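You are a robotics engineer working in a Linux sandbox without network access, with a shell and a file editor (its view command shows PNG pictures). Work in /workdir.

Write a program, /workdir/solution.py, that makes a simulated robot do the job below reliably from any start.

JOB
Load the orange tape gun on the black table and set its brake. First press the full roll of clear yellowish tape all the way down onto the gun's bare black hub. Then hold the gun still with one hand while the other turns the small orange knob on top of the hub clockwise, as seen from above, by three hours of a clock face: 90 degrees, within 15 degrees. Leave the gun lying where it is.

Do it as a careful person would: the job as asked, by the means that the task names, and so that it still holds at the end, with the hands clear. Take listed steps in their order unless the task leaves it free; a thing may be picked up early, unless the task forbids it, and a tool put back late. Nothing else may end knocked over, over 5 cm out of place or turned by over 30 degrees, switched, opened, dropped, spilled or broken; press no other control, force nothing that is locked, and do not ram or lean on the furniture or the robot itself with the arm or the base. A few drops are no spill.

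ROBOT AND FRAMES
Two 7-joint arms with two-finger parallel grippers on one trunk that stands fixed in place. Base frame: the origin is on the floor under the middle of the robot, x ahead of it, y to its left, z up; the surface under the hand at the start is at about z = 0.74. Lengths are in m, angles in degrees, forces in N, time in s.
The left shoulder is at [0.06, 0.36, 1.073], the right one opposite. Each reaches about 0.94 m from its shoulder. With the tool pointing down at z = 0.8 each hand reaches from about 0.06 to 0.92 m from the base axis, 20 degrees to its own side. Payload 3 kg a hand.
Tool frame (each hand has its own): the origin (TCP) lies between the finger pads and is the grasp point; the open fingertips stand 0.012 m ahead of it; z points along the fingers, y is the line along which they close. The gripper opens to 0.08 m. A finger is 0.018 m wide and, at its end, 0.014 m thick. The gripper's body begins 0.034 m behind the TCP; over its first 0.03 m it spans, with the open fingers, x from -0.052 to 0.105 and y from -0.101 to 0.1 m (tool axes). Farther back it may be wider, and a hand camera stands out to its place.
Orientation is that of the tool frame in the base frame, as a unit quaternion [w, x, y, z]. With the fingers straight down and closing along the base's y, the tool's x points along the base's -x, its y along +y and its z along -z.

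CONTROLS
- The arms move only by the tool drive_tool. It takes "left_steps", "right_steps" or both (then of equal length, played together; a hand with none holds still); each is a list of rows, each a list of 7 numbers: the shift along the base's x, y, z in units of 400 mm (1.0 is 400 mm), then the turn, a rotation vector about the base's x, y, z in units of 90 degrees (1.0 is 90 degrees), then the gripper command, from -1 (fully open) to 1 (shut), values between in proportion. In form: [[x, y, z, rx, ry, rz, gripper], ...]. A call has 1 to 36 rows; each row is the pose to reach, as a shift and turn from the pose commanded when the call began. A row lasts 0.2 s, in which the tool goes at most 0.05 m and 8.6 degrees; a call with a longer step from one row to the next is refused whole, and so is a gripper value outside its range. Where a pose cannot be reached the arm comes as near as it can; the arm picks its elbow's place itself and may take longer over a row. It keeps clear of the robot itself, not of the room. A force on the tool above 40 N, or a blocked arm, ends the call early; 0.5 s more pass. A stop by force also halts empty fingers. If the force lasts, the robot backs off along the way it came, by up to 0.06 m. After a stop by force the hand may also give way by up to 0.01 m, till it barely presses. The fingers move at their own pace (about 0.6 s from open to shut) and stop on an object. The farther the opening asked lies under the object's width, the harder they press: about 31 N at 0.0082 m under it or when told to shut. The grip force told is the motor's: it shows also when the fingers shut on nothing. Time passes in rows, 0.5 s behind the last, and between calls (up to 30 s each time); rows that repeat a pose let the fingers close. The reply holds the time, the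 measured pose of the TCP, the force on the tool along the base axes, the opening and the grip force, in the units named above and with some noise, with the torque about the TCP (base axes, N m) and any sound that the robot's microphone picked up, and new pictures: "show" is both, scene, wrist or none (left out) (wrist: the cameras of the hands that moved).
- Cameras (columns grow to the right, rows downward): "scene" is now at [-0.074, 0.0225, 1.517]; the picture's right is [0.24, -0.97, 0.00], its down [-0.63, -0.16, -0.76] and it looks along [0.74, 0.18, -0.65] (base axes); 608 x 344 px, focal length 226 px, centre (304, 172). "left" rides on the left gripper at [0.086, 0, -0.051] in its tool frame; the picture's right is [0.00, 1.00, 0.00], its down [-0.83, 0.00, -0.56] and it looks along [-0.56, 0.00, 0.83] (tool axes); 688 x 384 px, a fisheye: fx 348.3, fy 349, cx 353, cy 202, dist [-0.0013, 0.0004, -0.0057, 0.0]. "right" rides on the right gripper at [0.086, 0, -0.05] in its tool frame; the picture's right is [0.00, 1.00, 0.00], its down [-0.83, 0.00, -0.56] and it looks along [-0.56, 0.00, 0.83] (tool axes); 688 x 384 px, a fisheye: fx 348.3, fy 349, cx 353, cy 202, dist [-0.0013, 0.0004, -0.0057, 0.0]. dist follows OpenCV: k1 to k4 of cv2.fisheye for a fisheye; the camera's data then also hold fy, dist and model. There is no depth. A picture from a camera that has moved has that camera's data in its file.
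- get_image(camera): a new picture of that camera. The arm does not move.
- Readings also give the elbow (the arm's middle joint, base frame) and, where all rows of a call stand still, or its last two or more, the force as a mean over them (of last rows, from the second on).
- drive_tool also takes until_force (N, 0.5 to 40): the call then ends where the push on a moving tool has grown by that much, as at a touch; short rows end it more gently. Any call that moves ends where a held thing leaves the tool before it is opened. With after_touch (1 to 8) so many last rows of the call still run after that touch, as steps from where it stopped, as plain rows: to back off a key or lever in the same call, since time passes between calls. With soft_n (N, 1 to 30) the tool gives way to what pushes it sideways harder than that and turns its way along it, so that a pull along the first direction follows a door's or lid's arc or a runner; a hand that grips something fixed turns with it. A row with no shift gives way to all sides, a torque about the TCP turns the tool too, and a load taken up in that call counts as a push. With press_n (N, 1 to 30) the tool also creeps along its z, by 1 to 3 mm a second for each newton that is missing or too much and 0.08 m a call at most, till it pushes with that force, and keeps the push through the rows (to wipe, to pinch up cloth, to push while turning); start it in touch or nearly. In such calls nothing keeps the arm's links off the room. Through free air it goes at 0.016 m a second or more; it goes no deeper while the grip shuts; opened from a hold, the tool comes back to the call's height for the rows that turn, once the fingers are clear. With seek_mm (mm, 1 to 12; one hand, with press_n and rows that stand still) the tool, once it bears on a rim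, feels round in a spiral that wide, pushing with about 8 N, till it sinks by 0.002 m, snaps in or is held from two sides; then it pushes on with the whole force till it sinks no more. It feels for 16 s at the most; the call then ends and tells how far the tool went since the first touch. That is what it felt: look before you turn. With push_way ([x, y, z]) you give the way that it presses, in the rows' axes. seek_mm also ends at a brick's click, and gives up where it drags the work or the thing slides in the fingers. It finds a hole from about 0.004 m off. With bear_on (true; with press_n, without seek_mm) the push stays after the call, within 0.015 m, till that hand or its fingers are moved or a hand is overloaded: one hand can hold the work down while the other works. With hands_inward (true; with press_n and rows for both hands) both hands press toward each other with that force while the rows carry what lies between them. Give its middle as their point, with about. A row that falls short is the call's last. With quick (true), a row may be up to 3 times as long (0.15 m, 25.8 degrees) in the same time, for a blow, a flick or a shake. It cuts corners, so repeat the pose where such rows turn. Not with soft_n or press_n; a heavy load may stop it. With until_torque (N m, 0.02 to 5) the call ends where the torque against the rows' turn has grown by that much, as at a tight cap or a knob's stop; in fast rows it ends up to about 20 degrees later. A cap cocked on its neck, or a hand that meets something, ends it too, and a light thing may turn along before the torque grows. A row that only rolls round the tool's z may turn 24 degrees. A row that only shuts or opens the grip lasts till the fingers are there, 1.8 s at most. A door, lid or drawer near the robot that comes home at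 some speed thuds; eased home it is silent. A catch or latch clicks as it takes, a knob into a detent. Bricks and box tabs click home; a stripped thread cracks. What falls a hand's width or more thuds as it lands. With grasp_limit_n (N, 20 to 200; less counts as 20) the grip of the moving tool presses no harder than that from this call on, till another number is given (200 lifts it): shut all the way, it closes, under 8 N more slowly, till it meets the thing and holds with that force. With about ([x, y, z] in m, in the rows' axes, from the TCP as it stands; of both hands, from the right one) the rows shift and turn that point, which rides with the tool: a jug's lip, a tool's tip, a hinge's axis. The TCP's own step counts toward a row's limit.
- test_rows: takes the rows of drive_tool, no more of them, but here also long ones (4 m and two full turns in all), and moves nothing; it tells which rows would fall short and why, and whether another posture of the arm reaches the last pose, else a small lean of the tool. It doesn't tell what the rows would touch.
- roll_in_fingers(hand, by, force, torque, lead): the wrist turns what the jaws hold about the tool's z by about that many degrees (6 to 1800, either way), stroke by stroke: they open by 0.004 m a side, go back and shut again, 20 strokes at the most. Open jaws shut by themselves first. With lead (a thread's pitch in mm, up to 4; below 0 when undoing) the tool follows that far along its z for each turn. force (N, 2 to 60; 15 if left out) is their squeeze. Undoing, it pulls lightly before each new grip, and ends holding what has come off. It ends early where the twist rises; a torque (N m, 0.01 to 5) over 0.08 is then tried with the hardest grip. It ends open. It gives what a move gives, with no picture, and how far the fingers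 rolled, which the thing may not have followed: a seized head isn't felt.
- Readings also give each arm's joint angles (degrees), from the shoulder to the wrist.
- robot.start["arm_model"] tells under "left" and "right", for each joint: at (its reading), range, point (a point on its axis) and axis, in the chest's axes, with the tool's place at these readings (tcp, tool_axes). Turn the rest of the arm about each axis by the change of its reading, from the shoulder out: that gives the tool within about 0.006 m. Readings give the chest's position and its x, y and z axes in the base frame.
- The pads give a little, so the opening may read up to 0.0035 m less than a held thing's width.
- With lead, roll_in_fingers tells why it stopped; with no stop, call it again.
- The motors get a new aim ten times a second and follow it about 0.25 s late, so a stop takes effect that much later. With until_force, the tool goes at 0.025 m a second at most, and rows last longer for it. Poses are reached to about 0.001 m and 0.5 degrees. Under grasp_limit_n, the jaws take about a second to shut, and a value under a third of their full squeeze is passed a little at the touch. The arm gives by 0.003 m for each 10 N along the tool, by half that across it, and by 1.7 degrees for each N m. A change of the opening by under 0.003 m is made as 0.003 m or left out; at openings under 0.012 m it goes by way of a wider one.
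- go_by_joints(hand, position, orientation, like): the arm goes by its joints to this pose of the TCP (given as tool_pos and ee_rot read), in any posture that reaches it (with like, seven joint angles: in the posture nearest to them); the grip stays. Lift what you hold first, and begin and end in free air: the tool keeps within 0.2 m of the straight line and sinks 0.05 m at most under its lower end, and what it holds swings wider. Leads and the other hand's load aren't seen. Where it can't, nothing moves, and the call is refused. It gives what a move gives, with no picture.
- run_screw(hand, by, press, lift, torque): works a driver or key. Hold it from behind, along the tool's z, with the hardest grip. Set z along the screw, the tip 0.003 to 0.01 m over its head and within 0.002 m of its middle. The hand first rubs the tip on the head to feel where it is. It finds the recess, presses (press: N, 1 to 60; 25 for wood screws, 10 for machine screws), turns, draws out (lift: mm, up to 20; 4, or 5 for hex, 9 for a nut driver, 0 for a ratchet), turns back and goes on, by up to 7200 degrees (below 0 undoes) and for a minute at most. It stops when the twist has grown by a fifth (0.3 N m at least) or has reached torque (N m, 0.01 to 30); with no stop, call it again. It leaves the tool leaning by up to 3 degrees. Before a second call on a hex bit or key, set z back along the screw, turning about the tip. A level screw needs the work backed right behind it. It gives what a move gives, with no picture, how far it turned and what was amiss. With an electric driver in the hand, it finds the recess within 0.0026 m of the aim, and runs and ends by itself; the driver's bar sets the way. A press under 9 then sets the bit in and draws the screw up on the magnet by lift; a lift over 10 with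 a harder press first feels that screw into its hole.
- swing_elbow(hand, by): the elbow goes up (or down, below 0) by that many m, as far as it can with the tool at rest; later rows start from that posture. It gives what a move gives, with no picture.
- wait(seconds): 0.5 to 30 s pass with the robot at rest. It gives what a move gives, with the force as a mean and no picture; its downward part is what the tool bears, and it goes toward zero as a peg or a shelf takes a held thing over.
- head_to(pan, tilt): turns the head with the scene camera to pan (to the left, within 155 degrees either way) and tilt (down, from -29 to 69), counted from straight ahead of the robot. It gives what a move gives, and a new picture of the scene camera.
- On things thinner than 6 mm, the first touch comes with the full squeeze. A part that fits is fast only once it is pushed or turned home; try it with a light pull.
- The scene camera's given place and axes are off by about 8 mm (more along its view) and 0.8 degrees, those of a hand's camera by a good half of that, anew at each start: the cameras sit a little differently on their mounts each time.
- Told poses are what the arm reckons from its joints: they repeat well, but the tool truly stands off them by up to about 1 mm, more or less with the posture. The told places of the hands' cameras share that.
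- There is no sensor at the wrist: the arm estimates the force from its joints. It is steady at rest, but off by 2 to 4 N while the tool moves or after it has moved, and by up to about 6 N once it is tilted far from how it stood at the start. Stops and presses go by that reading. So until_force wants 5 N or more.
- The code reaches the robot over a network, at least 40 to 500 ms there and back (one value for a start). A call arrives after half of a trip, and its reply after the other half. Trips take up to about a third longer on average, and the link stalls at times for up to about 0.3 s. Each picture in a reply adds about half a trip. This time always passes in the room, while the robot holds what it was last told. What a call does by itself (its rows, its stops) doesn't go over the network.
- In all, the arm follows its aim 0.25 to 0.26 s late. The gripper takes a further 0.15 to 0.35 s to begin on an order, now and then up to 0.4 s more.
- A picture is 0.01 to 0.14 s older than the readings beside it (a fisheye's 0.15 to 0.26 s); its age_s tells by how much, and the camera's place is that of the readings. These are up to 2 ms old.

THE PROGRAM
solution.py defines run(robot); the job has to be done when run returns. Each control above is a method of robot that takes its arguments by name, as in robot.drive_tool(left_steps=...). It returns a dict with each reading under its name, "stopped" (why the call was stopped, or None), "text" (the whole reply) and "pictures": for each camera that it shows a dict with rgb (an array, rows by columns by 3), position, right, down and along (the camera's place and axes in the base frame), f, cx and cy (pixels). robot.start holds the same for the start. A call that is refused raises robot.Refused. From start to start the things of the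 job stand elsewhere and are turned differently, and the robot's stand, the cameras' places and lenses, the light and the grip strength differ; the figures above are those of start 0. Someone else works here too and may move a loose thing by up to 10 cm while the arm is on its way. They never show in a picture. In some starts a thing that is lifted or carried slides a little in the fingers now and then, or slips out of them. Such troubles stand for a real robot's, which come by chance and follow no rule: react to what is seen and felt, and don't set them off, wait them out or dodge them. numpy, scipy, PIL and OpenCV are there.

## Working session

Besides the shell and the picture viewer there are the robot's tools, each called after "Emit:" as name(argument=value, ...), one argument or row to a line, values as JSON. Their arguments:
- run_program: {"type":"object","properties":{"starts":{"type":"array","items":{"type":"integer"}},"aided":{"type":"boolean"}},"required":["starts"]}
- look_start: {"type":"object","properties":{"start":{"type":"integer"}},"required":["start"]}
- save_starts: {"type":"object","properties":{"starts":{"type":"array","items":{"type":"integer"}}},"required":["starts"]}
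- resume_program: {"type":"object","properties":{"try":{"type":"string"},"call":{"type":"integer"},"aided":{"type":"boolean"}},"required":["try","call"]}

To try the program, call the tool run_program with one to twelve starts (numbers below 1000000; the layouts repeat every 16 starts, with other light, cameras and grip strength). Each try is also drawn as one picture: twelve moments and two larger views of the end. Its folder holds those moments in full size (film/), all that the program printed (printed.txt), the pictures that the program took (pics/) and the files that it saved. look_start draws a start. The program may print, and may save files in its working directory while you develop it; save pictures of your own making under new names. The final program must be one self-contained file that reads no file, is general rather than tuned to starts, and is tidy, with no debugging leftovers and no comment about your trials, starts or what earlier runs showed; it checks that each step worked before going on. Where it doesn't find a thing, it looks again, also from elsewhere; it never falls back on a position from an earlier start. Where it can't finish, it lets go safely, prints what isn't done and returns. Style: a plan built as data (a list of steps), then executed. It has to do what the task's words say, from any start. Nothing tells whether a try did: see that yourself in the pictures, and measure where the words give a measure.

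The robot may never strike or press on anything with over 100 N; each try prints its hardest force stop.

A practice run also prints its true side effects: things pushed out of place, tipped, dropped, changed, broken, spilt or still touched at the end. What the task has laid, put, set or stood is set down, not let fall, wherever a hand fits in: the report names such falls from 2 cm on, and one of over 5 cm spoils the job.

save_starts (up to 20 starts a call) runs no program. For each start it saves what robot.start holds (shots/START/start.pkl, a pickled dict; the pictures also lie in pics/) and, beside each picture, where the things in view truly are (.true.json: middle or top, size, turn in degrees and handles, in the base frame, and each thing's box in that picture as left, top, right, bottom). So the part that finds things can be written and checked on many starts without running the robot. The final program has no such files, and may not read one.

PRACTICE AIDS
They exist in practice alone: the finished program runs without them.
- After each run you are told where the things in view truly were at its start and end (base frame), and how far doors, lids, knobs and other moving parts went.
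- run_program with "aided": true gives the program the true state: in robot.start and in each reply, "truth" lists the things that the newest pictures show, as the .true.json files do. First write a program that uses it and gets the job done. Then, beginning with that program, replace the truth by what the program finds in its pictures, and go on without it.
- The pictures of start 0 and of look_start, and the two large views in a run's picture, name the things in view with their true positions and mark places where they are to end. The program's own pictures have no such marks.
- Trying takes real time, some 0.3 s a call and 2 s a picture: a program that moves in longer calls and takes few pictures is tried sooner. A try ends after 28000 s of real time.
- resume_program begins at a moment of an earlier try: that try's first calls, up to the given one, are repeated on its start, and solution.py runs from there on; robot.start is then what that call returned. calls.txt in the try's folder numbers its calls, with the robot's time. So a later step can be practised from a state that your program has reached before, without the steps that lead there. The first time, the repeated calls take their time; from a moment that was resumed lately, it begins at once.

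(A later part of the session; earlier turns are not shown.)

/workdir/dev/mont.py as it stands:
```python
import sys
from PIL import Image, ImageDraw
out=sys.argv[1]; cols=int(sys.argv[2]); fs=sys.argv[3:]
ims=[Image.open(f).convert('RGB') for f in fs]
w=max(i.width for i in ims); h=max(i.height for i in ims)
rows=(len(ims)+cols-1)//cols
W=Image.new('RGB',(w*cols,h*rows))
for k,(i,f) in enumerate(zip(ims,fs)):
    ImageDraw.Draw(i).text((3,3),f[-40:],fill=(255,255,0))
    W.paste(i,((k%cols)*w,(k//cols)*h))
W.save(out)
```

```bash
cd /workdir && cat solution.py
```

```text
"""Load the tape gun with the roll of tape, then set its brake by a quarter turn of the knob.

Things are found by colour and then placed exactly by fitting their edges to the hand cameras' pictures.
Lengths are in m, angles in degrees, forces in N. A thing's own frame has its origin under it, z up; the gun's
stands on the hub's axis, with x toward the handle.
"""
import math
from typing import Callable, NamedTuple

import cv2
import numpy as np
from scipy.ndimage import gaussian_filter, gaussian_filter1d, map_coordinates
from scipy.optimize import least_squares
from scipy.spatial.transform import Rotation

# The table and the things on it; heights count from the table.
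TABLE_Z = 0.74
TABLE_MIDDLE, TABLE_SPAN = (0.65, 0.05), 0.55
ROLL_HEIGHT, ROLL_RADIUS, CORE_INNER, CORE_OUTER = 0.072, 0.058, 0.0382, 0.0424
WALL_RADIUS, WALL_WIDTH = 0.048, 0.0205
SEAT, HUB_TOP, KNOB_TOP, NUT_TOP = 0.006, 0.072, 0.0895, 0.096
PLATE_TOP, HANDLE_TOP, INSERT_TOP = 0.0848, 0.0557, 0.0565
KNOB_WIDTH, PLATE_LENGTH = 0.0217, 0.0583
GUN_MIDDLE = (0.07, -0.03, 0.08)
GUN_MARKS = [(0, 0, KNOB_TOP), (0.045, -0.1, PLATE_TOP), (0.16, 0.015, INSERT_TOP)]
GUN_DISCS = [(0, 0, 0.04), (0.045, -0.1, 0.04), (0, -0.125, 0.025), (0.095, -0.075, 0.025), (0.088, -0.02, 0.04),
             (0.14, 0.005, 0.025), (0.19, 0.025, 0.028)]

# The robot.
SIDES = {"left": 1, "right": -1}
SHOULDER = (0.06, 0.36)
PARK = (0.42, 0.50, 1.18)
REACH = 0.79
FINGERTIP, FULLY_OPEN = 0.012, 0.08
HAND_DISCS = [(0, -0.08, 0.03), (0, -0.04, 0.03), (0, 0.04, 0.03), (0, 0.08, 0.03), (0.05, 0, 0.025), (0.086, 0, 0.03)]
CAMERA_PLACE, CAMERA_AXIS = np.array([0.086, 0, -0.051]), np.array([-0.56, 0, 0.83])
CLEAR_Z = TABLE_Z + 0.17
LOOKOUTS = [(0.45, 0.2), (0.75, 0.2), (0.6, 0.0)]

# How the job is done.
GRIP_DEPTH = 0.037
HOLD_PLACE, HOLD_YAW, HOLD_TILT, HOLD_DIP = (0.0485, -0.097, 0.0988), 95, -55, 0.0037
KNOB_YAW, KNOB_TURN = -35, 90

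UP = np.array([0.0, 0.0, 1.0])
ANY = math.inf


class Setback(Exception):
    """A step did not work out."""


# ---------------------------------------------------------------- geometry

def heading(degrees):
    return np.array([math.cos(math.radians(degrees)), math.sin(math.radians(degrees)), 0.0])


def wrap(degrees, period=360):
    return (degrees + period / 2) % period - period / 2


def at_height(point, z):
    return np.array([point[0], point[1], z])


def apart(a, b):
    """The distance between two points as seen from above."""
    return math.hypot(a[0] - b[0], a[1] - b[1])


def tool_axes(yaw, tilt):
    """The fingers point down, the camera looks toward yaw; a tilt under 0 lifts the fingers that way."""
    return Rotation.from_euler("ZY", [yaw, tilt], degrees=True).as_matrix() @ np.diag([-1.0, 1.0, -1.0])


class Pose(NamedTuple):
    place: np.ndarray
    axes: np.ndarray

    @staticmethod
    def on_table(point, yaw=0.0, lift=0.0):
        return Pose(at_height(point, TABLE_Z + lift), Rotation.from_euler("z", yaw, degrees=True).as_matrix())

    @property
    def yaw(self):
        return math.degrees(math.atan2(self.axes[1, 0], self.axes[0, 0]))

    @property
    def lean(self):
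        return math.degrees(math.acos(min(1.0, self.axes[2, 2])))

    def point(self, local):
        return self.place + np.asarray(local) @ self.axes.T

    def local(self, points):
        return (np.asarray(points) - self.place) @ self.axes

    def nudged(self, change):
        return Pose(self.point(change[:3]), self.axes @ Rotation.from_rotvec(change[3:]).as_matrix())

    def carrying(self, inner):
        return Pose(self.point(inner.place), self.axes @ inner.axes)

    def seen_from(self, frame):
        return Pose(frame.local(self.place), frame.axes.T @ self.axes)


# ---------------------------------------------------------------- what the things look like

RED, OLIVE, BRIGHT = range(3)
ALWAYS, FAR_SIDE, MOSTLY_FAR_SIDE, NEAR_SIDE, GRAZING = (-ANY, ANY), (-ANY, 0.03), (-ANY, 0.3), (0.03, ANY), (-0.04, 0.04)


def edge_rows(xy, normals, z, channel, slopes):
    """Rows of: point, normal toward the side with less of the channel, channel, view slopes at which it shows."""
    count = len(xy)
    return np.column_stack([xy, np.full(count, z), normals, np.zeros(count), np.tile([channel, *slopes], (count, 1))])


def arc(centre, radius, z, channel, falls, slopes=ALWAYS, span=(0, 360), spacing=0.002):
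    """A round edge at which the channel falls outward (1) or inward (-1)."""
    count = round(radius * math.radians(span[1] - span[0]) / spacing)
    outward = np.array([heading(angle)[:2] for angle in np.linspace(*span, count, endpoint=False)])
    return edge_rows(centre + radius * outward, falls * outward, z, channel, slopes)


def line(start, end, z, slopes=ALWAYS):
    """A straight edge with orange on its left."""
    way = np.subtract(end, start)
    count = max(2, round(np.linalg.norm(way) / 0.0025))
    right = np.array([way[1], -way[0]]) / np.linalg.norm(way)
    return edge_rows(np.linspace(start, end, count), np.tile(right, (count, 1)), z, RED, slopes)


def ring(radius, count):
    return [radius * heading(angle)[:2] for angle in np.linspace(0, 360, count, endpoint=False)]


class Thing(NamedTuple):
    name: str
    colour: int
    patches: list  # (height, weight, points): over 0 where the thing has its colour, under 0 where it has not
    edges: np.ndarray
    yaws: range


HANDLE_EDGES = np.vstack([
    # the outline, then the grey insert
    line((0.2105, 0.0161), (0.2013, 0.0410), HANDLE_TOP, FAR_SIDE),
    line((0.1901, 0.0418), (0.1421, 0.0251), HANDLE_TOP, FAR_SIDE),
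    line((0.1338, 0.0224), (0.1121, 0.0108), HANDLE_TOP, FAR_SIDE),
    line((0.1340, 0.0115), (0.1880, 0.0324), INSERT_TOP),
    line((0.1915, 0.0297), (0.1949, 0.0208), INSERT_TOP),
    line((0.1930, 0.0156), (0.1368, -0.0038), INSERT_TOP),
    line((0.1274, -0.0001), (0.1273, 0.0079), INSERT_TOP),
])

GUN = Thing("tape gun", RED, [
    (PLATE_TOP, 0.25, [(0.025, -0.095), (0.026, -0.110), (0.033, -0.088), (0.033, -0.102), (0.057, -0.089),
                       (0.057, -0.107), (0.072, -0.097)]),
    (PLATE_TOP, -0.1, [(0.06, -0.135), (0.08, -0.125), (0.09, -0.105), (0.04, -0.14)]),
    (HANDLE_TOP, 0.5, [*np.linspace((0.135, 0.017), (0.198, 0.040), 6), (0.115, -0.008),
                       *np.linspace((0.135, -0.009), (0.203, 0.015), 6), (0.202, 0.028)]),
    (HANDLE_TOP, -0.15, np.linspace((0.135, 0.004), (0.187, 0.023), 5)),
    (HANDLE_TOP, -0.3, [*np.linspace((0.135, 0.045), (0.19, 0.064), 4), (0.222, 0.035),
                        *np.linspace((0.15, -0.03), (0.21, -0.01), 4), (0.225, 0.02)]),
    (KNOB_TOP, 0.25, ring(0.009, 8)),
    (HUB_TOP, -0.2, ring(0.026, 10)),
], np.vstack([
    # the cheek plate over the roller, and its two screws
    line((0.0164, -0.0830), (0.0194, -0.1130), PLATE_TOP, MOSTLY_FAR_SIDE),
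    line((0.0341, -0.1185), (0.0661, -0.1104), PLATE_TOP, MOSTLY_FAR_SIDE),
    line((0.0660, -0.0843), (0.0380, -0.0792), PLATE_TOP, MOSTLY_FAR_SIDE),
    line((0.0320, -0.0787), (0.0220, -0.0789), PLATE_TOP, MOSTLY_FAR_SIDE),
    arc((0.0628, -0.0972), 0.0141, PLATE_TOP, RED, 1, MOSTLY_FAR_SIDE, (-60, 60)),
    arc((0.0641, -0.0982), 0.0054, 0.0853, RED, -1, MOSTLY_FAR_SIDE),
    arc((0.0231, -0.0851), 0.0038, 0.0853, RED, -1, MOSTLY_FAR_SIDE),
    HANDLE_EDGES,
    # the knob and its washer
    arc((0, 0), 0.0111, KNOB_TOP, RED, 1, FAR_SIDE),
    arc((0, 0), 0.0078, 0.0904, RED, -1, MOSTLY_FAR_SIDE, spacing=0.0015),
]), range(-180, 180, 3))

ROLL = Thing("tape roll", OLIVE, [
    (ROLL_HEIGHT, 1.0, ring(0.050, 24)),
    (ROLL_HEIGHT, -1.0, ring(0.030, 12) + ring(0.012, 4)),
    (ROLL_HEIGHT, -0.5, ring(0.070, 16)),
], np.vstack([
    arc((0, 0), CORE_INNER, ROLL_HEIGHT, BRIGHT, -1, spacing=0.004),
    arc((0, 0), CORE_OUTER, ROLL_HEIGHT, OLIVE, -1, spacing=0.004),
    arc((0, 0), ROLL_RADIUS, ROLL_HEIGHT, OLIVE, 1, FAR_SIDE, spacing=0.004),
    arc((0, 0), ROLL_RADIUS, 0.0, OLIVE, 1, NEAR_SIDE, spacing=0.004),
    *(arc((0, 0), ROLL_RADIUS, z, OLIVE, 1, GRAZING, spacing=0.003) for z in np.arange(0.006, ROLL_HEIGHT, 0.006)),
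]), range(1))


# ---------------------------------------------------------------- seeing

# How far a fit may take a pose (x, y, z, then turns about them in radians) and a camera from its told place.
ON_TABLE = np.array([0.02, 0.02, 0.0005, 0.001, 0.001, 0.1])
LOOSE = np.array([0.02, 0.02, 0.01, 0.05, 0.05, 0.1])
MOUNT_SLACK = np.array([0.004, 0.004, 0.004, 0.008, 0.008, 0.008])
NEARBY = (0.004, 0.002, 0.001)
GOOD_SHARE = 0.6


class View:
    """A picture and its camera. The mount is the camera's offset from its told place, in its own axes."""

    def __init__(self, name, picture, mount):
        self.name, self.lens, self.mount = name, picture, mount
        u, _, v = np.linalg.svd(np.column_stack([picture[key] for key in ("right", "down", "along")]))
        self.told = Pose(np.array(picture["position"], float), u @ v)
        r, g, b = np.moveaxis(np.asarray(picture["rgb"], np.float32), 2, 0)
        self.channels = np.stack([r - (g + b) / 2, 1.5 * g - 1.9 * b, (r + g + b) / 3])
        self.masks = {RED: np.clip(((r - g) / (r + g + b + 30) - 0.08) / 0.1, 0, 1),
                      OLIVE: np.clip((np.minimum(r, g) - b - 12) / 25, 0, 1)}

    @property
    def camera(self):
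        return self.told.nudged(self.mount)

    def project(self, points):
        x, y, z = np.moveaxis(self.camera.local(points), -1, 0)
        lens = self.lens
        if lens.get("model") == "fisheye":
            off_axis = np.maximum(np.hypot(x, y), 1e-9)
            angle = np.minimum(np.arctan2(off_axis, z), 1.4)
            scale = angle * np.polyval([*lens["dist"][::-1], 1], angle ** 2) / off_axis
        else:
            scale = 1 / np.maximum(z, 1e-6)
        return np.stack([lens["cx"] + lens["f"] * x * scale, lens["cy"] + lens.get("fy", lens["f"]) * y * scale], -1)

    def shows(self, pixels):
        rows, columns = self.channels.shape[1:]
        return np.all((pixels >= 3) & (pixels < (columns - 3, rows - 3)), axis=-1)

    def from_above(self, image, centre, cells, cell):
        """The image laid on the level plane through the centre, indexed by x and y."""
        steps = np.arange(-cells, cells + 1) * cell
        x, y = np.meshgrid(steps, steps, indexing="ij")
        pixels = self.project(centre + np.stack([x, y, 0 * x], -1))
        return map_coordinates(image, [pixels[..., 1], pixels[..., 0]], order=1)


class Sighting(NamedTuple):
    pose: Pose
    share: float  # of the edge points due in the picture, the share that is there


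def search(view, thing, around, span, lift=0.0):
    """Slide the thing's colour patches over the table as the view shows it; returns the best pose."""
    cell = max(0.002, span / 110)
    cells = round(span / cell)
    border = round(max(np.linalg.norm(points, axis=1).max() for _, _, points in thing.patches) / cell) + 1
    size = 2 * cells + 1
    layers = {z: view.from_above(view.masks[thing.colour], at_height(around, TABLE_Z + lift + z), cells + border, cell)
              for z in {patch[0] for patch in thing.patches}}
    best, pose = -ANY, None
    for yaw in thing.yaws:
        turn = Pose.on_table(around, yaw).axes[:2, :2]
        score = np.zeros((size, size), np.float32)
        for z, weight, points in thing.patches:
            for i, j in np.round(np.asarray(points) @ turn.T / cell).astype(int) + border:
                score += weight / len(points) * layers[z][i:i + size, j:j + size]
        score = cv2.GaussianBlur(score, (3, 3), 0)
        peak = np.unravel_index(score.argmax(), score.shape)
        if score[peak] > best:
            best, pose = score[peak], Pose.on_table(np.asarray(around[:2]) + (np.array(peak) - cells) * cell, yaw, lift)
    return pose


class Matches(NamedTuple):
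    points: np.ndarray
    pixels: np.ndarray
    ways: np.ndarray
    due: int
    reach: float

    def misses(self, view, pose):
        return np.sum((view.project(pose.point(self.points)) - self.pixels) * self.ways, axis=1)


def match_edges(view, edges, pose, distance):
    """Look across each edge point, as far as the distance to either side, for the picture's edge."""
    camera = view.camera.place
    reach = max(2.0, distance * view.lens["f"] / np.linalg.norm(pose.point(edges[:, :3].mean(axis=0)) - camera))
    to_camera = pose.local(camera) - edges[:, :3]
    slope = np.sum(edges[:, 3:6] * to_camera, axis=1) / np.maximum(np.abs(to_camera[:, 2]), 1e-6)
    pixels = view.project(pose.point(edges[:, :3]))
    due = (slope >= edges[:, 7]) & (slope <= edges[:, 8]) & view.shows(pixels)
    points, normals, channels, pixels = edges[due, :3], edges[due, 3:6], edges[due, 6:7], pixels[due]
    along = view.project(pose.point(points + 1e-4 * np.cross(UP, normals))) - pixels
    across = view.project(pose.point(points + 1e-4 * normals)) - pixels
    ways = along[:, ::-1] * (1, -1) / np.maximum(np.linalg.norm(along, axis=1, keepdims=True), 1e-9)
    ways *= np.sign(np.sum(ways * across, axis=1, keepdims=True))
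    steps = np.arange(-round(4 * reach) - 8, round(4 * reach) + 9) / 4
    samples = pixels[:, None] + steps[:, None] * ways[:, None]
    where = [np.broadcast_to(channels, samples.shape[:2]), samples[..., 1], samples[..., 0]]
    profile = map_coordinates(view.channels, where, order=1, mode="nearest")
    fall = -4 * gaussian_filter1d(profile, 3.5, axis=1, order=1, mode="nearest")
    peaks = (fall > 3) & (fall >= np.roll(fall, 1, 1)) & (fall > np.roll(fall, -1, 1)) & (np.abs(steps) <= reach)
    strength = peaks * fall * (1 - 0.5 * np.abs(steps) / reach)
    found = peaks.any(axis=1)
    best = samples[np.arange(len(samples)), strength.argmax(axis=1)]
    return Matches(points[found], best[found], ways[found], len(points), reach)


def fit(view, edges, pose, slack, distances=(0.008, 0.005, 0.0025, 0.001)):
    """Refine a pose on the edges in the view, looking for them ever nearer."""
    def residuals(x):
        soft = matches.reach / 3
        return np.concatenate([x, soft * np.arcsinh(matches.misses(view, pose.nudged(x * slack)) / soft)])

    x = np.zeros(6)
    for distance in distances:
        matches = match_edges(view, edges, pose.nudged(x * slack), distance)
        x = least_squares(residuals, x, method="lm").x
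    pose = pose.nudged(x * slack)
    return Sighting(pose, np.sum(np.abs(matches.misses(view, pose)) < 1.3) / max(matches.due, 50))


def locate(view, thing, around=TABLE_MIDDLE, span=TABLE_SPAN, lift=0.0, slack=ON_TABLE):
    """Find a thing that rests level, at the given lift over the table."""
    return fit(view, thing.edges, search(view, thing, around, span, lift), slack, (0.01, 0.008, 0.005, 0.0025, 0.001, 0.001))


def calibrate(sightings, gun):
    """Find the mounts of the hand cameras, and the gun's pose, that bring (view, pose of the gun) pairs to agree.

    Returns the mounts, that pose and the largest disagreement left."""
    def unpack(x):
        return dict(zip(SIDES, x[3:].reshape(2, 6) * MOUNT_SLACK)), gun.nudged(np.array([x[0], x[1], 0, 0, 0, x[2]]) / 100)
< truncated lines 336-527 >
...   if best.share > GOOD_SHARE:
                return Pose.on_table(best.pose.place, best.pose.yaw)
        raise Setback(f"the {thing.name} is nowhere to be seen")

    def relocate_gun(self, take_view):
        """Place the gun exactly from a close view, following it if it has been moved. Returns that view."""
        for _ in range(4):
            view = take_view()
            sighting = fit(view, GUN.edges, self.gun, ON_TABLE, NEARBY)
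            if sighting.share < 0.75:
                sighting = max(sighting, locate(view, GUN, self.gun.place, 0.15), key=lambda found: found.share)
            log("gun", view.name, sighting.pose.place.round(4), round(sighting.pose.yaw, 2), round(sighting.share, 2))  # DEV
            if sighting.share < GOOD_SHARE:
                self.gun = self.spot(GUN)
                continue
            before, self.gun = self.gun, Pose.on_table(sighting.pose.point(HUB_TOP * UP), sighting.pose.yaw)
            if apart(before.place, self.gun.place) < 0.015:
                return view
        raise Setback("the gun cannot be placed exactly")

    def view_gun(self, arm):
        middle = self.gun.point(GUN_MIDDLE)
        return arm.look(middle, arm.bearing(middle) - arm.side * 45, 0.24)

    def view_knob(self):
        """From over the knob, with the left hand turned away from the one that holds the gun."""
        yaw = self.gun.yaw + 20
        place = self.gun.point(0.16 * UP) + 0.06 * heading(yaw)
        self.left.rise(place[2])
        self.left.move(place, yaw, 0, opening=FULLY_OPEN)
        return self.view("left")

    def roll_is_on_hub(self):
        return self.roll is not None and apart(self.roll.place, self.gun.place) < 0.012

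    def check_held(self):
        """Make sure that the roll is still in the fingers, and see how it sits there. Returns the view."""
        arm = self.carrier
        if not arm.holds(WALL_WIDTH):
            self.held = None
            raise Setback("the roll slipped out of the fingers")
        view = self.view(arm.name)
        expected = arm.pose.carrying(self.held)
        for slide in np.arange(0, GRIP_DEPTH, 0.007):
            sighting = fit(view, ROLL.edges, Pose(expected.place - slide * UP, expected.axes), LOOSE)
            if sighting.share > 0.7:
                log("held", self.held.place.round(4), sighting.pose.seen_from(arm.pose).place.round(4), round(sighting.pose.lean, 1), round(sighting.share, 2))  # DEV
                self.held = sighting.pose.seen_from(arm.pose)
                break
        return view

    def carry(self, foot, yaw, **options):
        """Bring the roll, if it is still held, upright to where the middle of its underside is at the foot."""
        if self.carrier.holds(WALL_WIDTH):
            axis = self.held.axes[:, 2]
            tilt = math.degrees(math.atan2(axis[0], -axis[2]))
            self.carrier.attempt(foot - tool_axes(yaw, tilt) @ self.held.place, yaw, tilt, **options)

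    def release_roll(self):
        self.held = None
        self.carrier.grip(WALL_WIDTH + 0.008)
        self.carrier.rise()


def choose_carrier(job, gun):
    """The arm that has the less trouble with both the roll and the hub."""
    def trouble(arm):
        return max(wall_grip(arm, job.roll.place, gun).cost, reach_cost(arm, gun.point((-WALL_RADIUS, 0, 0))))

    return min((job.left, job.right), key=trouble)


# ---------------------------------------------------------------- the steps

def survey(job):
    """Look at the gun from three sides with each hand: that places the gun, and the cameras on their mounts."""
    gun = job.spot(GUN)
    job.roll = job.spot(ROLL)
    carrier = choose_carrier(job, gun)
    sightings = []
    for arm in (job.other(carrier), carrier):
        job.other(arm).park()
        for swing, distance in ((70, 0.21), (0, 0.3), (-70, 0.21)):
            middle = gun.point(GUN_MIDDLE)
            view = arm.look(middle, arm.bearing(middle) + arm.side * swing, distance)
            sighting = locate(view, GUN, gun.place, 0.13, slack=LOOSE)
            if sighting.share > GOOD_SHARE:
                gun = Pose.on_table(sighting.pose.place, sighting.pose.yaw)
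                sightings.append((view, sighting.pose))
    if any(sum(view.name == name for view, _ in sightings) < 2 for name in SIDES):
        raise Setback("too few good views of the gun")
    mounts, gun, disagreement = calibrate(sightings, gun)
    log("surveyed", len(sightings), gun.place.round(4), round(gun.yaw, 2), round(disagreement, 4))  # DEV
    if disagreement > 0.003:
        raise Setback("the views of the gun do not agree")
    job.mounts.update(mounts)
    job.gun = gun


def find_roll_again(job):
    """Look for the roll, and see whether the gun has shifted meanwhile."""
    job.roll = job.spot(ROLL)
    arm = choose_carrier(job, job.gun)
    job.other(arm).park()
    job.relocate_gun(lambda: job.view_gun(arm))


def pick_roll(job):
    """Take the roll by its wall, looking again on the way in."""
    for _ in range(4):
        arm = job.carrier = choose_carrier(job, job.gun)
        expected, job.roll = job.roll, None
        grip = wall_grip(arm, expected.place, job.gun)
        job.other(arm).park()
        arm.rise()
        arm.move(at_height(grip.place, CLEAR_Z), grip.yaw, 0, opening=0.055)
        sighting = locate(job.view(arm.name), ROLL, expected.place, 0.15)
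        log("roll", arm.name, sighting.pose.place.round(4), round(sighting.share, 2), round(grip.yaw + arm.side * 90 - arm.bearing(expected.place)), round(grip.cost, 2))  # DEV
        if sighting.share < GOOD_SHARE:
            raise Setback("the roll is not where it was seen")
        roll = Pose.on_table(sighting.pose.point(ROLL_HEIGHT * UP))
        if apart(roll.place, expected.place) < 0.02:
            break
        job.roll = roll
    else:
        raise Setback("the roll does not stay in one place")
    place = at_height(grip.place + roll.place - expected.place, TABLE_Z + ROLL_HEIGHT + FINGERTIP - GRIP_DEPTH)
    arm.move(place + (GRIP_DEPTH + 0.012) * UP, stride=0.025)
    arm.move(place, until_force=8)
    sighting = fit(job.view(arm.name), ROLL.edges, roll, ON_TABLE, NEARBY)
    log("roll low", sighting.pose.place.round(4), round(sighting.share, 2), arm.place)  # DEV
    if sighting.share < 0.4 or apart(sighting.pose.place, roll.place) > 0.005:
        raise Setback("the roll's wall is not between the fingers")
    arm.grip(0)
    if not arm.holds(WALL_WIDTH):
        raise Setback("the fingers did not close on the roll's wall")
    job.held = roll.seen_from(arm.pose)


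def mount_roll(job):
    """Carry the roll over the hub and lower it on as far as the finger in its core can go."""
    arm, helper = job.carrier, job.other(job.carrier)
    over = (NUT_TOP + 0.022) * UP
    arm.rise(arm.place[2] + over[2])
    for _ in range(4):
        yaw = job.gun.yaw + 8 - arm.side * 90
        job.carry(job.gun.point(over), yaw, stride=0.03)
        handle = fit(job.check_held(), HANDLE_EDGES, job.gun, ON_TABLE, NEARBY)
        shift = apart(handle.pose.point(GUN_MARKS[-1]), job.gun.point(GUN_MARKS[-1]))
        log("handle", arm.name, (job.gun.local(handle.pose.point(GUN_MARKS[2])) - GUN_MARKS[2]).round(4), round(handle.share, 2))  # DEV
        if handle.share > GOOD_SHARE and shift < 0.005:
            job.carry(job.gun.point((HUB_TOP + 0.012) * UP), yaw, until_force=10)
            job.carry(job.gun.point((HUB_TOP + 0.003 + FINGERTIP - job.held.place[2]) * UP), yaw, until_force=15)
            foot = job.gun.local(arm.pose.point(job.held.place))
            log("lowered", foot.round(4), arm.place, arm.read("wrist_force"), arm.read("width"))  # DEV
            if foot[2] < HUB_TOP - 0.006 or not arm.holds(WALL_WIDTH):
                job.release_roll()
                return
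            job.carry(job.gun.point(over), yaw, stride=0.02)
        job.carry(job.gun.point(over) + (0, arm.side * 0.27, 0), yaw, stride=0.03)
        job.relocate_gun(lambda: job.view_gun(helper))
        helper.park()
    raise Setback("the roll does not go onto the hub")


def press_roll(job):
    """See that the roll is on the hub, press it home with both fingertips and feel that it stands at its seat."""
    arm = job.left
    job.right.park()
    job.roll = None
    view = job.relocate_gun(job.view_knob)
    sightings = [locate(view, ROLL, job.gun.place, 0.03, lift, LOOSE) for lift in np.arange(SEAT, HUB_TOP, 0.02)]
    roll, share = max(sightings, key=lambda sighting: sighting.share)
    log("on hub", roll.place.round(4), round(roll.lean, 1), round(share, 2))  # DEV
    if share < GOOD_SHARE or apart(roll.place, job.gun.place) > 0.012:
        raise Setback("the roll is not on the hub")
    job.roll = roll
    seated_z = TABLE_Z + SEAT + ROLL_HEIGHT + FINGERTIP
    arm.rise(roll.place[2] + ROLL_HEIGHT + FINGERTIP + 0.035)
    arm.move(at_height(job.gun.place, roll.place[2] + ROLL_HEIGHT + FINGERTIP + 0.035), job.gun.yaw, 0)
    for force in (22, 30, 36):
        touched = arm.attempt(at_height(job.gun.place, seated_z - 0.015), until_force=force)
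        job.pressed_z = arm.place[2]
        log("pressed", touched, arm.place, arm.read("wrist_force"))  # DEV
        if touched and abs(job.pressed_z - seated_z) < 0.003:
            return
        arm.rise(job.pressed_z + 0.01)
    raise Setback("the roll is not down on its seat")


def hold_gun(job):
    """Pinch the cheek plate with the right hand, after feeling how high it lies."""
    arm = job.right
    job.relocate_gun(job.view_knob)
    yaw = job.gun.yaw + HOLD_YAW
    place = job.gun.point(HOLD_PLACE)
    arm.move(place + 0.07 * UP - 0.06 * heading(yaw), yaw, HOLD_TILT, opening=0.013)
    arm.move(place + 0.012 * UP, stride=0.025)
    if not arm.attempt(place - 0.01 * UP, until_force=6) or abs(arm.place[2] - place[2]) > 0.005:
        raise Setback("the cheek plate was not felt where it was seen")
    place = at_height(place, arm.place[2])
    arm.move(place + 0.008 * UP)
    arm.grip(0.076)
    arm.settle(place - HOLD_DIP * UP, yaw, HOLD_TILT, until_force=10)
    log("pinch", round(place[2], 4), (arm.place - place).round(4))  # DEV
    arm.grip(PLATE_LENGTH - 0.013)
    log("pinched", arm.read("width"), arm.read("grip_force"), arm.read("wrist_force"))  # DEV
    if not arm.holds(PLATE_LENGTH, 0.0025):
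        raise Setback("the fingers did not close on the cheek plate")


def turn_knob(job):
    """Turn the knob clockwise with the left hand, and see by the nut on it how far it has followed."""
    arm = job.left
    nut = nut_phase(job.relocate_gun(job.view_knob), job.gun)
    for _ in range(3):
        arm.settle(at_height(job.gun.place, job.pressed_z + 0.035), job.gun.yaw + KNOB_YAW, 0, opening=0.034)
        arm.settle(at_height(job.gun.place, job.pressed_z - 0.002), until_force=8)
        arm.grip(0)
        log("knob", arm.place, arm.read("width"), arm.read("wrist_force"), arm.read("moment"))  # DEV
        if not arm.holds(KNOB_WIDTH, 0.003):
            raise Setback("the fingers did not close on the knob")
        if not job.right.holds(PLATE_LENGTH, 0.0025):
            raise Setback("the gun is no longer held")
        start = arm.yaw
        stopped = arm.attempt(yaw=start - (KNOB_TURN - job.turned), tilt=0, turn=5, until_torque=1.0)
        stroke = start - arm.yaw
        job.turned += stroke
        log("turned", stopped, round(job.turned, 1), arm.read("width"), arm.read("wrist_force"), arm.read("moment"), job.right.read("width"))  # DEV
        arm.grip(0.034)
        before, nut = nut, nut_phase(job.relocate_gun(job.view_knob), job.gun)
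        if min(abs(before), abs(nut)) > 0.3:
            # The nut looks the same every 60 degrees, and the knob can only lag behind the fingers.
            job.turned -= (stroke - np.angle(before / nut, deg=True) / 6 + 10) % 60 - 10
        log("nut", round(job.turned, 1), round(abs(before), 2), round(abs(nut), 2))  # DEV
        if abs(job.turned - KNOB_TURN) < 7:
            return
        if stopped:
            raise Setback("the knob is too stiff")
    raise Setback("the knob does not follow the fingers")


def let_go(job):
    """Set down the roll if it is in a hand, open both hands and lift them off."""
    for arm in (job.left, job.right):
        if arm is job.carrier and job.held and arm.holds(WALL_WIDTH):
            foot = arm.pose.point(job.held.place)
            if foot[2] > TABLE_Z + NUT_TOP:
                foot = job.gun.point((-0.08, arm.side * 0.22, foot[2] - TABLE_Z))
                job.carry(foot, arm.yaw, stride=0.03)
            job.carry(at_height(foot, TABLE_Z - 0.01), arm.yaw, until_force=8)
            job.release_roll()
        if arm.opening < arm.read("width") - 0.004:
            arm.grip(min(FULLY_OPEN, arm.read("width") + 0.014))
        if arm.tilt < -30 and arm.place[2] < CLEAR_Z - 0.01:
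            arm.rise(arm.place[2] + 0.02)
            arm.attempt(at_height(arm.place, CLEAR_Z) - 0.06 * heading(arm.yaw), stride=0.025)
        arm.rise()
    job.held = None


def clear_hands(job):
    let_go(job)
    job.right.park()
    job.left.park()


# ---------------------------------------------------------------- the plan

class Step(NamedTuple):
    aim: str
    action: Callable
    tries: int
    retry_from: Callable  # where the plan is taken up again after a setback
    needed: Callable = lambda job: True


def roll_is_lost(job):
    return job.roll is None


def roll_is_off_hub(job):
    return not job.roll_is_on_hub()


PLAN = [
    Step("find the gun and the roll", survey, 3, survey),
    Step("find the roll again", find_roll_again, 2, find_roll_again, roll_is_lost),
    Step("pick up the roll", pick_roll, 6, find_roll_again, roll_is_off_hub),
    Step("set the roll on the hub", mount_roll, 6, find_roll_again, roll_is_off_hub),
    Step("press the roll all the way down", press_roll, 3, find_roll_again),
    Step("hold the gun still", hold_gun, 4, hold_gun),
    Step("turn the knob by a quarter turn", turn_knob, 3, hold_gun),
    Step("take the hands away", clear_hands, 2, clear_hands),
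]


def log(*words): open("log.txt", "a").write(" ".join(map(str, words)) + "\n")  # DEV
def run(robot):
    np.set_printoptions(suppress=True, legacy="1.25")  # DEV
    job = Job(robot)
    actions = [step.action for step in PLAN]
    setbacks = [0] * len(PLAN)
    index = 0
    while index < len(PLAN):
        step = PLAN[index]
        try:
            if step.needed(job):
                step.action(job)
            index += 1
        except (Setback, robot.Refused) as trouble:
            print(f"Could not {step.aim}: {trouble}.")
            log("SETBACK", job.reply["time"], trouble)  # DEV
            let_go(job)
            setbacks[index] += 1
            if setbacks[index] == step.tries:
                print("Not done: " + "; ".join(rest.aim for rest in PLAN[index:-1]) + ".")
                return
            index = actions.index(step.retry_from)
    print("The roll is seated and the brake is set.")
```

```bash
cd /workdir && ls runs/013_start33 runs/013_start33/pics && cat runs/013_start33/log.txt && cat runs/013_start33/printed.txt
```

```text
runs/013_start33:
calls.txt
film
film.png
log.txt
pics
printed.txt
solution.py

runs/013_start33/pics:
000_left.json
000_left.png
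000_right.json
000_right.png
000_scene.json
000_scene.png
004_left.json
004_left.png
006_left.json
006_left.png
009_left.json
009_left.png
013_right.json
013_right.png
015_right.json
015_right.png
018_right.json
018_right.png
020_right.json
020_right.png
024_right.json
024_right.png
030_left.json
030_left.png
031_right.json
031_right.png
032_scene.json
032_scene.png
036_left.json
036_left.png
038_left.json
038_left.png
053_left.json
053_left.png
055_left.json
055_left.png
061_left.json
061_left.png
074_left.json
074_left.png
086_left.json
086_left.png
spot tape gun [0.603 0.071 0.732] 0 [0.88, 0.99, 1.0]
spot tape roll [ 0.548 -0.145  0.746] 1 [0.98, 0.96, 0.99]
surveyed 6 [0.5977 0.072  0.74  ] -0.17 0.0007
roll right [ 0.5479 -0.1615  0.7405] 1.0 0 0.49
roll low [ 0.5468 -0.1617  0.7405] 0.97 [ 0.5037 -0.1807  0.7867]
STOP right 44.0 [0.5502 0.0664 0.9047] stopped in row 11 (right hand): the held thing left the tool; the commanded pose is now th
SETBACK 44.0 the roll slipped out of the fingers
spot tape roll [0.599 0.073 0.787] 13 [0.74, 0.1, 0.73]
gun left [0.5994 0.0719 0.7401] 0.07 1.0
gun left [0.599  0.0709 0.7402] -0.03 0.93
on hub [0.5985 0.0709 0.7951] 21.6 0.95
pressed True [0.6012 0.0673 0.84  ] [0.3, 0.7, -0.6]
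pressed False [0.6007 0.0672 0.8258] [-1.7, -3.9, 20.7]
pressed False [0.6002 0.0697 0.8255] [-4.2, -2.0, 25.7]
SETBACK 74.1 the roll is not down on its seat
gun left [0.5978 0.0902 0.7402] -10.49 0.91
gun left [0.5977 0.0899 0.7401] -10.47 0.98
on hub [0.5977 0.0878 0.7803] 8.1 0.99
pressed True [0.5986 0.0898 0.8313] [-2.1, 0.2, 0.7]
gun left [0.5974 0.0892 0.7403] -10.23 0.99
pinch 0.8388 [-0.0009 -0.0006 -0.0044]
pinched 0.0584 29.9 [-0.7, -2.6, 5.4]
gun left [0.5977 0.0891 0.7402] -10.29 0.93
knob [0.5974 0.0888 0.8287] 0.0223 [-0.1, 0.0, -1.6] [0.19, -0.11, -0.04]
turned False 89.9 0.0223 [0.0, 0.6, 0.4] [0.07, 0.05, -0.03] 0.0584
gun left [0.5978 0.0891 0.74  ] -10.38 0.93
nut 89.3 0.52 0.51
Could not set the roll on the hub: the roll slipped out of the fingers.
Could not press the roll all the way down: the roll is not down on its seat.
The roll is seated and the brake is set.
```

```bash
cd /workdir && sed -n 330,530p solution.py
```

```text
    """Find the mounts of the hand cameras, and the gun's pose, that bring (view, pose of the gun) pairs to agree.

    Returns the mounts, that pose and the largest disagreement left."""
    def unpack(x):
        return dict(zip(SIDES, x[3:].reshape(2, 6) * MOUNT_SLACK)), gun.nudged(np.array([x[0], x[1], 0, 0, 0, x[2]]) / 100)

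    def misses(x):
        mounts, pose = unpack(x)
        return np.ravel([view.told.nudged(mounts[view.name]).point(marks) - pose.point(GUN_MARKS) for view, marks in seen])

    seen = [(view, view.camera.local(pose.point(GUN_MARKS))) for view, pose in sightings]
    x = least_squares(lambda x: np.concatenate([misses(x) / 0.0007, x[3:]]), np.zeros(15)).x
    return (*unpack(x), np.abs(misses(x)).max())


def nut_phase(view, gun):
    """How the hexagon on the knob is turned, as a complex number: six times its angle, and how plainly it shows."""
    cells, cell = 80, 0.0001
    top = gaussian_filter(view.from_above(view.channels[BRIGHT], gun.point(NUT_TOP * UP), cells, cell), 1.5)
    slope = np.gradient(top, axis=0) + 1j * np.gradient(top, axis=1)
    radius = cell * np.hypot(*np.mgrid[-cells:cells + 1, -cells:cells + 1])
    weight = np.abs(slope) * ((radius > 0.0042) & (radius < 0.0068))
    return np.sum(weight * np.exp(6j * (np.angle(slope) - math.radians(gun.yaw)))) / max(weight.sum(), 1e-9)


# ---------------------------------------------------------------- moving

class Arm:
    """One arm. Its orientation is kept as a yaw, counted on without wrapping, and a tilt (see tool_axes)."""

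    def __init__(self, job, name):
        self.job, self.name, self.side = job, name, SIDES[name]
        self.shoulder = np.array([SHOULDER[0], self.side * SHOULDER[1], 0.0])
        self.opening = FULLY_OPEN
        self.yaw = self.tilt = 0.0
        self.note_angles()

    def read(self, key):
        return self.job.reply[f"{self.name}_{key}"]

    @property
    def pose(self):
        w, x, y, z = self.read("ee_rot")
        return Pose(np.array(self.read("tool_pos"), float), Rotation.from_quat([x, y, z, w]).as_matrix())

    @property
    def place(self):
        return self.pose.place

    def note_angles(self):
        _, closing, pointing = self.pose.axes.T
        self.yaw += wrap(math.degrees(math.atan2(-closing[0], closing[1])) - self.yaw)
        self.tilt = math.degrees(math.atan2(-pointing @ heading(self.yaw), -pointing[2]))

    def bearing(self, point):
        return math.degrees(math.atan2(point[1] - self.shoulder[1], point[0] - self.shoulder[0]))

    def holds(self, width, tolerance=0.004):
        return self.opening < width - 0.008 and abs(self.read("width") - width) < tolerance

    def drive(self, rows, **options):
        command = 1 - 2 * self.opening / FULLY_OPEN
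        steps = [[*map(float, row), command] for row in rows]
        self.job.reply = self.job.robot.drive_tool(**{f"{self.name}_steps": steps}, **options)
        self.note_angles()
        if self.job.reply["stopped"] and "as was asked" not in self.job.reply["stopped"]: log("STOP", self.name, self.job.reply["time"], self.place, self.job.reply["stopped"][:90])  # DEV
        return bool(self.job.reply["stopped"])

    def grip(self, opening):
        self.opening = opening
        self.drive([np.zeros(6)] * 3)

    def attempt(self, place=None, yaw=None, tilt=None, opening=None, stride=0.04, turn=7.5, **options):
        """Go straight to a pose; what is left out stays. Returns whether the way was cut short by a stop."""
        place = self.place if place is None else np.array(place, float)
        angles = np.array([self.yaw if yaw is None else yaw, self.tilt if tilt is None else tilt])
        self.opening = self.opening if opening is None else opening
        for _ in range(4):
            start, first = self.pose, np.array([self.yaw, self.tilt])
            count = math.ceil(max(np.linalg.norm(place - start.place) / stride, np.linalg.norm(angles - first) / turn, 1))
            leg = min(count, 34, int(150 / turn))
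            askew = Rotation.from_matrix(start.axes @ tool_axes(*first).T).as_rotvec()
            rows = []
            for part in np.arange(1, leg + 1) / count:
                axes = Rotation.from_rotvec(askew * (1 - part)).as_matrix() @ tool_axes(*first + (angles - first) * part)
                rows.append([*(place - start.place) * part / 0.4,
                             *Rotation.from_matrix(axes @ start.axes.T).as_rotvec(degrees=True) / 90])
            if self.drive(rows + [rows[-1]] * 2 * (leg == count), **options):
                return True
            if leg == count:
                break
        return False

    def move(self, place=None, yaw=None, tilt=None, **options):
        """Go to a pose through free air."""
        place = self.place if place is None else place
        if self.attempt(place, yaw, tilt, **options):
            raise Setback(f"the {self.name} hand was stopped: {self.job.reply['stopped']}")
        if np.linalg.norm(self.place - place) > 0.02:
            raise Setback(f"the {self.name} hand did not reach its place")

    def settle(self, place, yaw=None, tilt=None, **options):
        """Go to a pose, and make up for what the arm fell short."""
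        self.move(place, yaw, tilt, **options)
        if np.linalg.norm(self.place - place) > 0.0005:
            self.move(place, yaw, tilt)

    def rise(self, z=CLEAR_Z):
        if self.place[2] < z - 0.005:
            self.attempt(at_height(self.place, z), stride=0.025)

    def park(self):
        """Wait at the side, with the camera on the middle of the table."""
        place = np.multiply(PARK, (1, self.side, 1))
        if np.linalg.norm(self.place - place) > 0.02:
            self.rise()
            self.move(place, math.degrees(math.atan2(TABLE_MIDDLE[1] - place[1], TABLE_MIDDLE[0] - place[0])), -15)

    def look(self, target, yaw, distance):
        """Aim the camera at a point from that distance, or from as near as the arm gets, and take a picture."""
        place = target - tool_axes(yaw, 0) @ (CAMERA_PLACE + distance * CAMERA_AXIS)
        place = place - max(0.0, apart(place, self.shoulder) - (REACH - 0.05)) * heading(self.bearing(place))
        self.rise()
        self.move(place, yaw, 0, opening=FULLY_OPEN)
        return self.job.view(self.name)


class WallGrip(NamedTuple):
    """A grip on the roll's wall, one finger in the core."""
    place: np.ndarray
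    yaw: float
    cost: float


def reach_cost(arm, place):
    stretch = apart(place, arm.shoulder)
    return stretch + 20 * max(0.0, stretch - REACH)


def wall_grip(arm, centre, gun):
    """The best grip on a roll standing at the centre: on its near side, within reach and clear of the gun."""
    grips = []
    for swing in range(-80, 81, 10):
        outward = arm.bearing(centre) + swing
        yaw = outward - arm.side * 90
        tool = Pose(centre - WALL_RADIUS * heading(outward), tool_axes(yaw, 0))
        room = min(apart(tool.point((x, y, 0)), gun.point((u, v, 0))) - own - theirs
                   for x, y, own in HAND_DISCS for u, v, theirs in GUN_DISCS)
        cost = reach_cost(arm, tool.place) + abs(swing) / 2000 + 5 * max(0.0, 0.005 - room)
        grips.append(WallGrip(tool.place, yaw, cost))
    return min(grips, key=lambda grip: grip.cost)


# ---------------------------------------------------------------- what is known

class Job:
    """The robot, and what it has found out so far."""

    def __init__(self, robot):
        self.robot, self.reply = robot, robot.start
        self.left, self.right = Arm(self, "left"), Arm(self, "right")
        self.mounts = {name: np.zeros(6) for name in ("left", "right", "scene")}
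        self.gun = self.roll = None  # poses; the roll's is None while it has to be looked for
        self.carrier = None  # the arm that takes the roll
        self.held = None  # the roll's pose in the carrier's tool frame
        self.pressed_z = None  # the left tool's height with its fingertips on the seated roll
        self.turned = 0.0  # how far the knob has gone

    def other(self, arm):
        return self.right if arm is self.left else self.left

    def view(self, name):
        return View(name, self.robot.get_image(camera=name)["pictures"][name], self.mounts[name])

    def lookouts(self):
        """Views of the table: from where the cameras are, then from elsewhere."""
        if self.reply is self.robot.start:
            yield [View(name, picture, self.mounts[name]) for name, picture in self.reply["pictures"].items()]
        yield [self.view(name) for name in self.mounts]
        for arm in [self.other(self.carrier)] if self.held else [self.right, self.left]:
            if not self.held:
                self.other(arm).park()
            for x, y in LOOKOUTS:
                target = np.array([x, arm.side * y, TABLE_Z])
                yield [arm.look(target, arm.bearing(target), 0.5)]
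            arm.park()
        for pan in (-25, 25):
            self.robot.head_to(pan=pan, tilt=45)
            yield [self.view("scene")]

    def spot(self, thing):
        """Roughly where the thing is, looking from one place after another."""
        for views in self.lookouts():
            sightings = [locate(view, thing, slack=LOOSE) for view in views]
            best = max(sightings, key=lambda sighting: sighting.share)
            log(f"spot {thing.name}", best.pose.place.round(3), round(best.pose.lean), [round(s.share, 2) for s in sightings])  # DEV
            if best.share > GOOD_SHARE:
                return Pose.on_table(best.pose.place, best.pose.yaw)
        raise Setback(f"the {thing.name} is nowhere to be seen")

    def relocate_gun(self, take_view):
```

View /workdir/runs/013_start33/film.png

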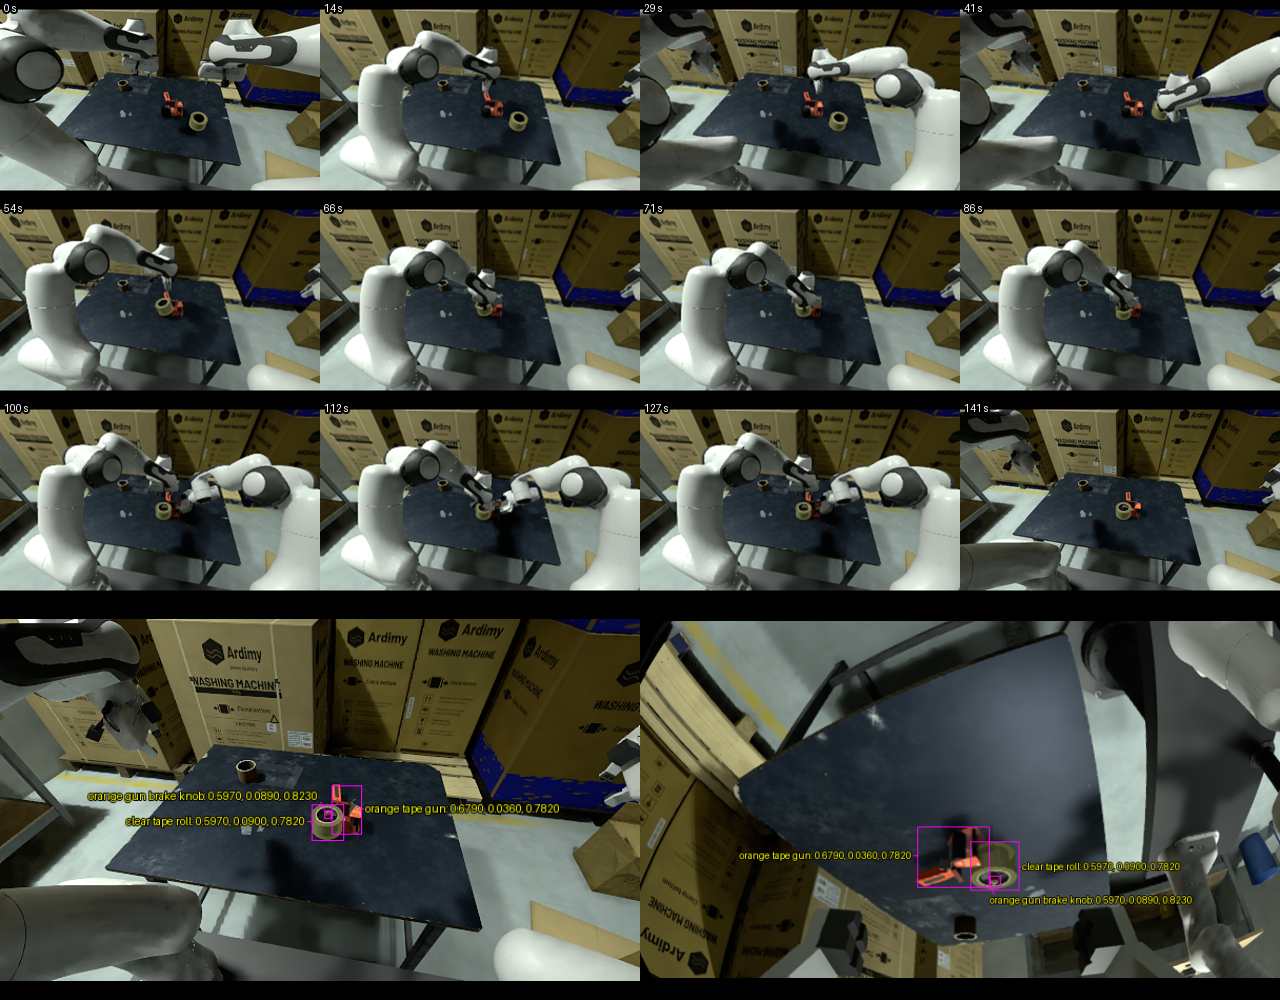

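```bash
cd /workdir && cat runs/013_start33/calls.txt | cut -c1-200 | sed -n 20,60p; python3 dev/mont.py dev/m33.png 2 runs/013_start33/pics/{024_right,030_left,031_right,036_left,038_left,053_left,055_left,061_left}.png
```

```text
20 39.4 s drive_tool
21 41.4 s drive_tool
22 44.0 s drive_tool
23 45.2 s drive_tool
24 45.4 s get_image
25 45.6 s get_image
26 45.8 s get_image
27 50.7 s drive_tool
28 54.4 s drive_tool
29 54.6 s get_image
30 58.4 s drive_tool
31 58.5 s get_image
32 60.2 s drive_tool
33 61.9 s drive_tool
34 66.2 s drive_tool
35 67.5 s drive_tool
36 70.0 s drive_tool
37 71.3 s drive_tool
38 72.8 s drive_tool
39 74.1 s drive_tool
40 75.9 s drive_tool
41 77.5 s drive_tool
42 77.7 s get_image
43 79.5 s drive_tool
44 79.6 s get_image
45 81.9 s drive_tool
46 85.9 s drive_tool
47 87.6 s drive_tool
48 89.2 s drive_tool
49 89.3 s get_image
50 93.3 s drive_tool
51 95.1 s drive_tool
52 96.7 s drive_tool
53 97.9 s drive_tool
54 100.0 s drive_tool
55 101.5 s drive_tool
56 102.7 s drive_tool
57 104.4 s drive_tool
58 105.7 s drive_tool
59 105.8 s get_image
60 108.5 s drive_tool
```

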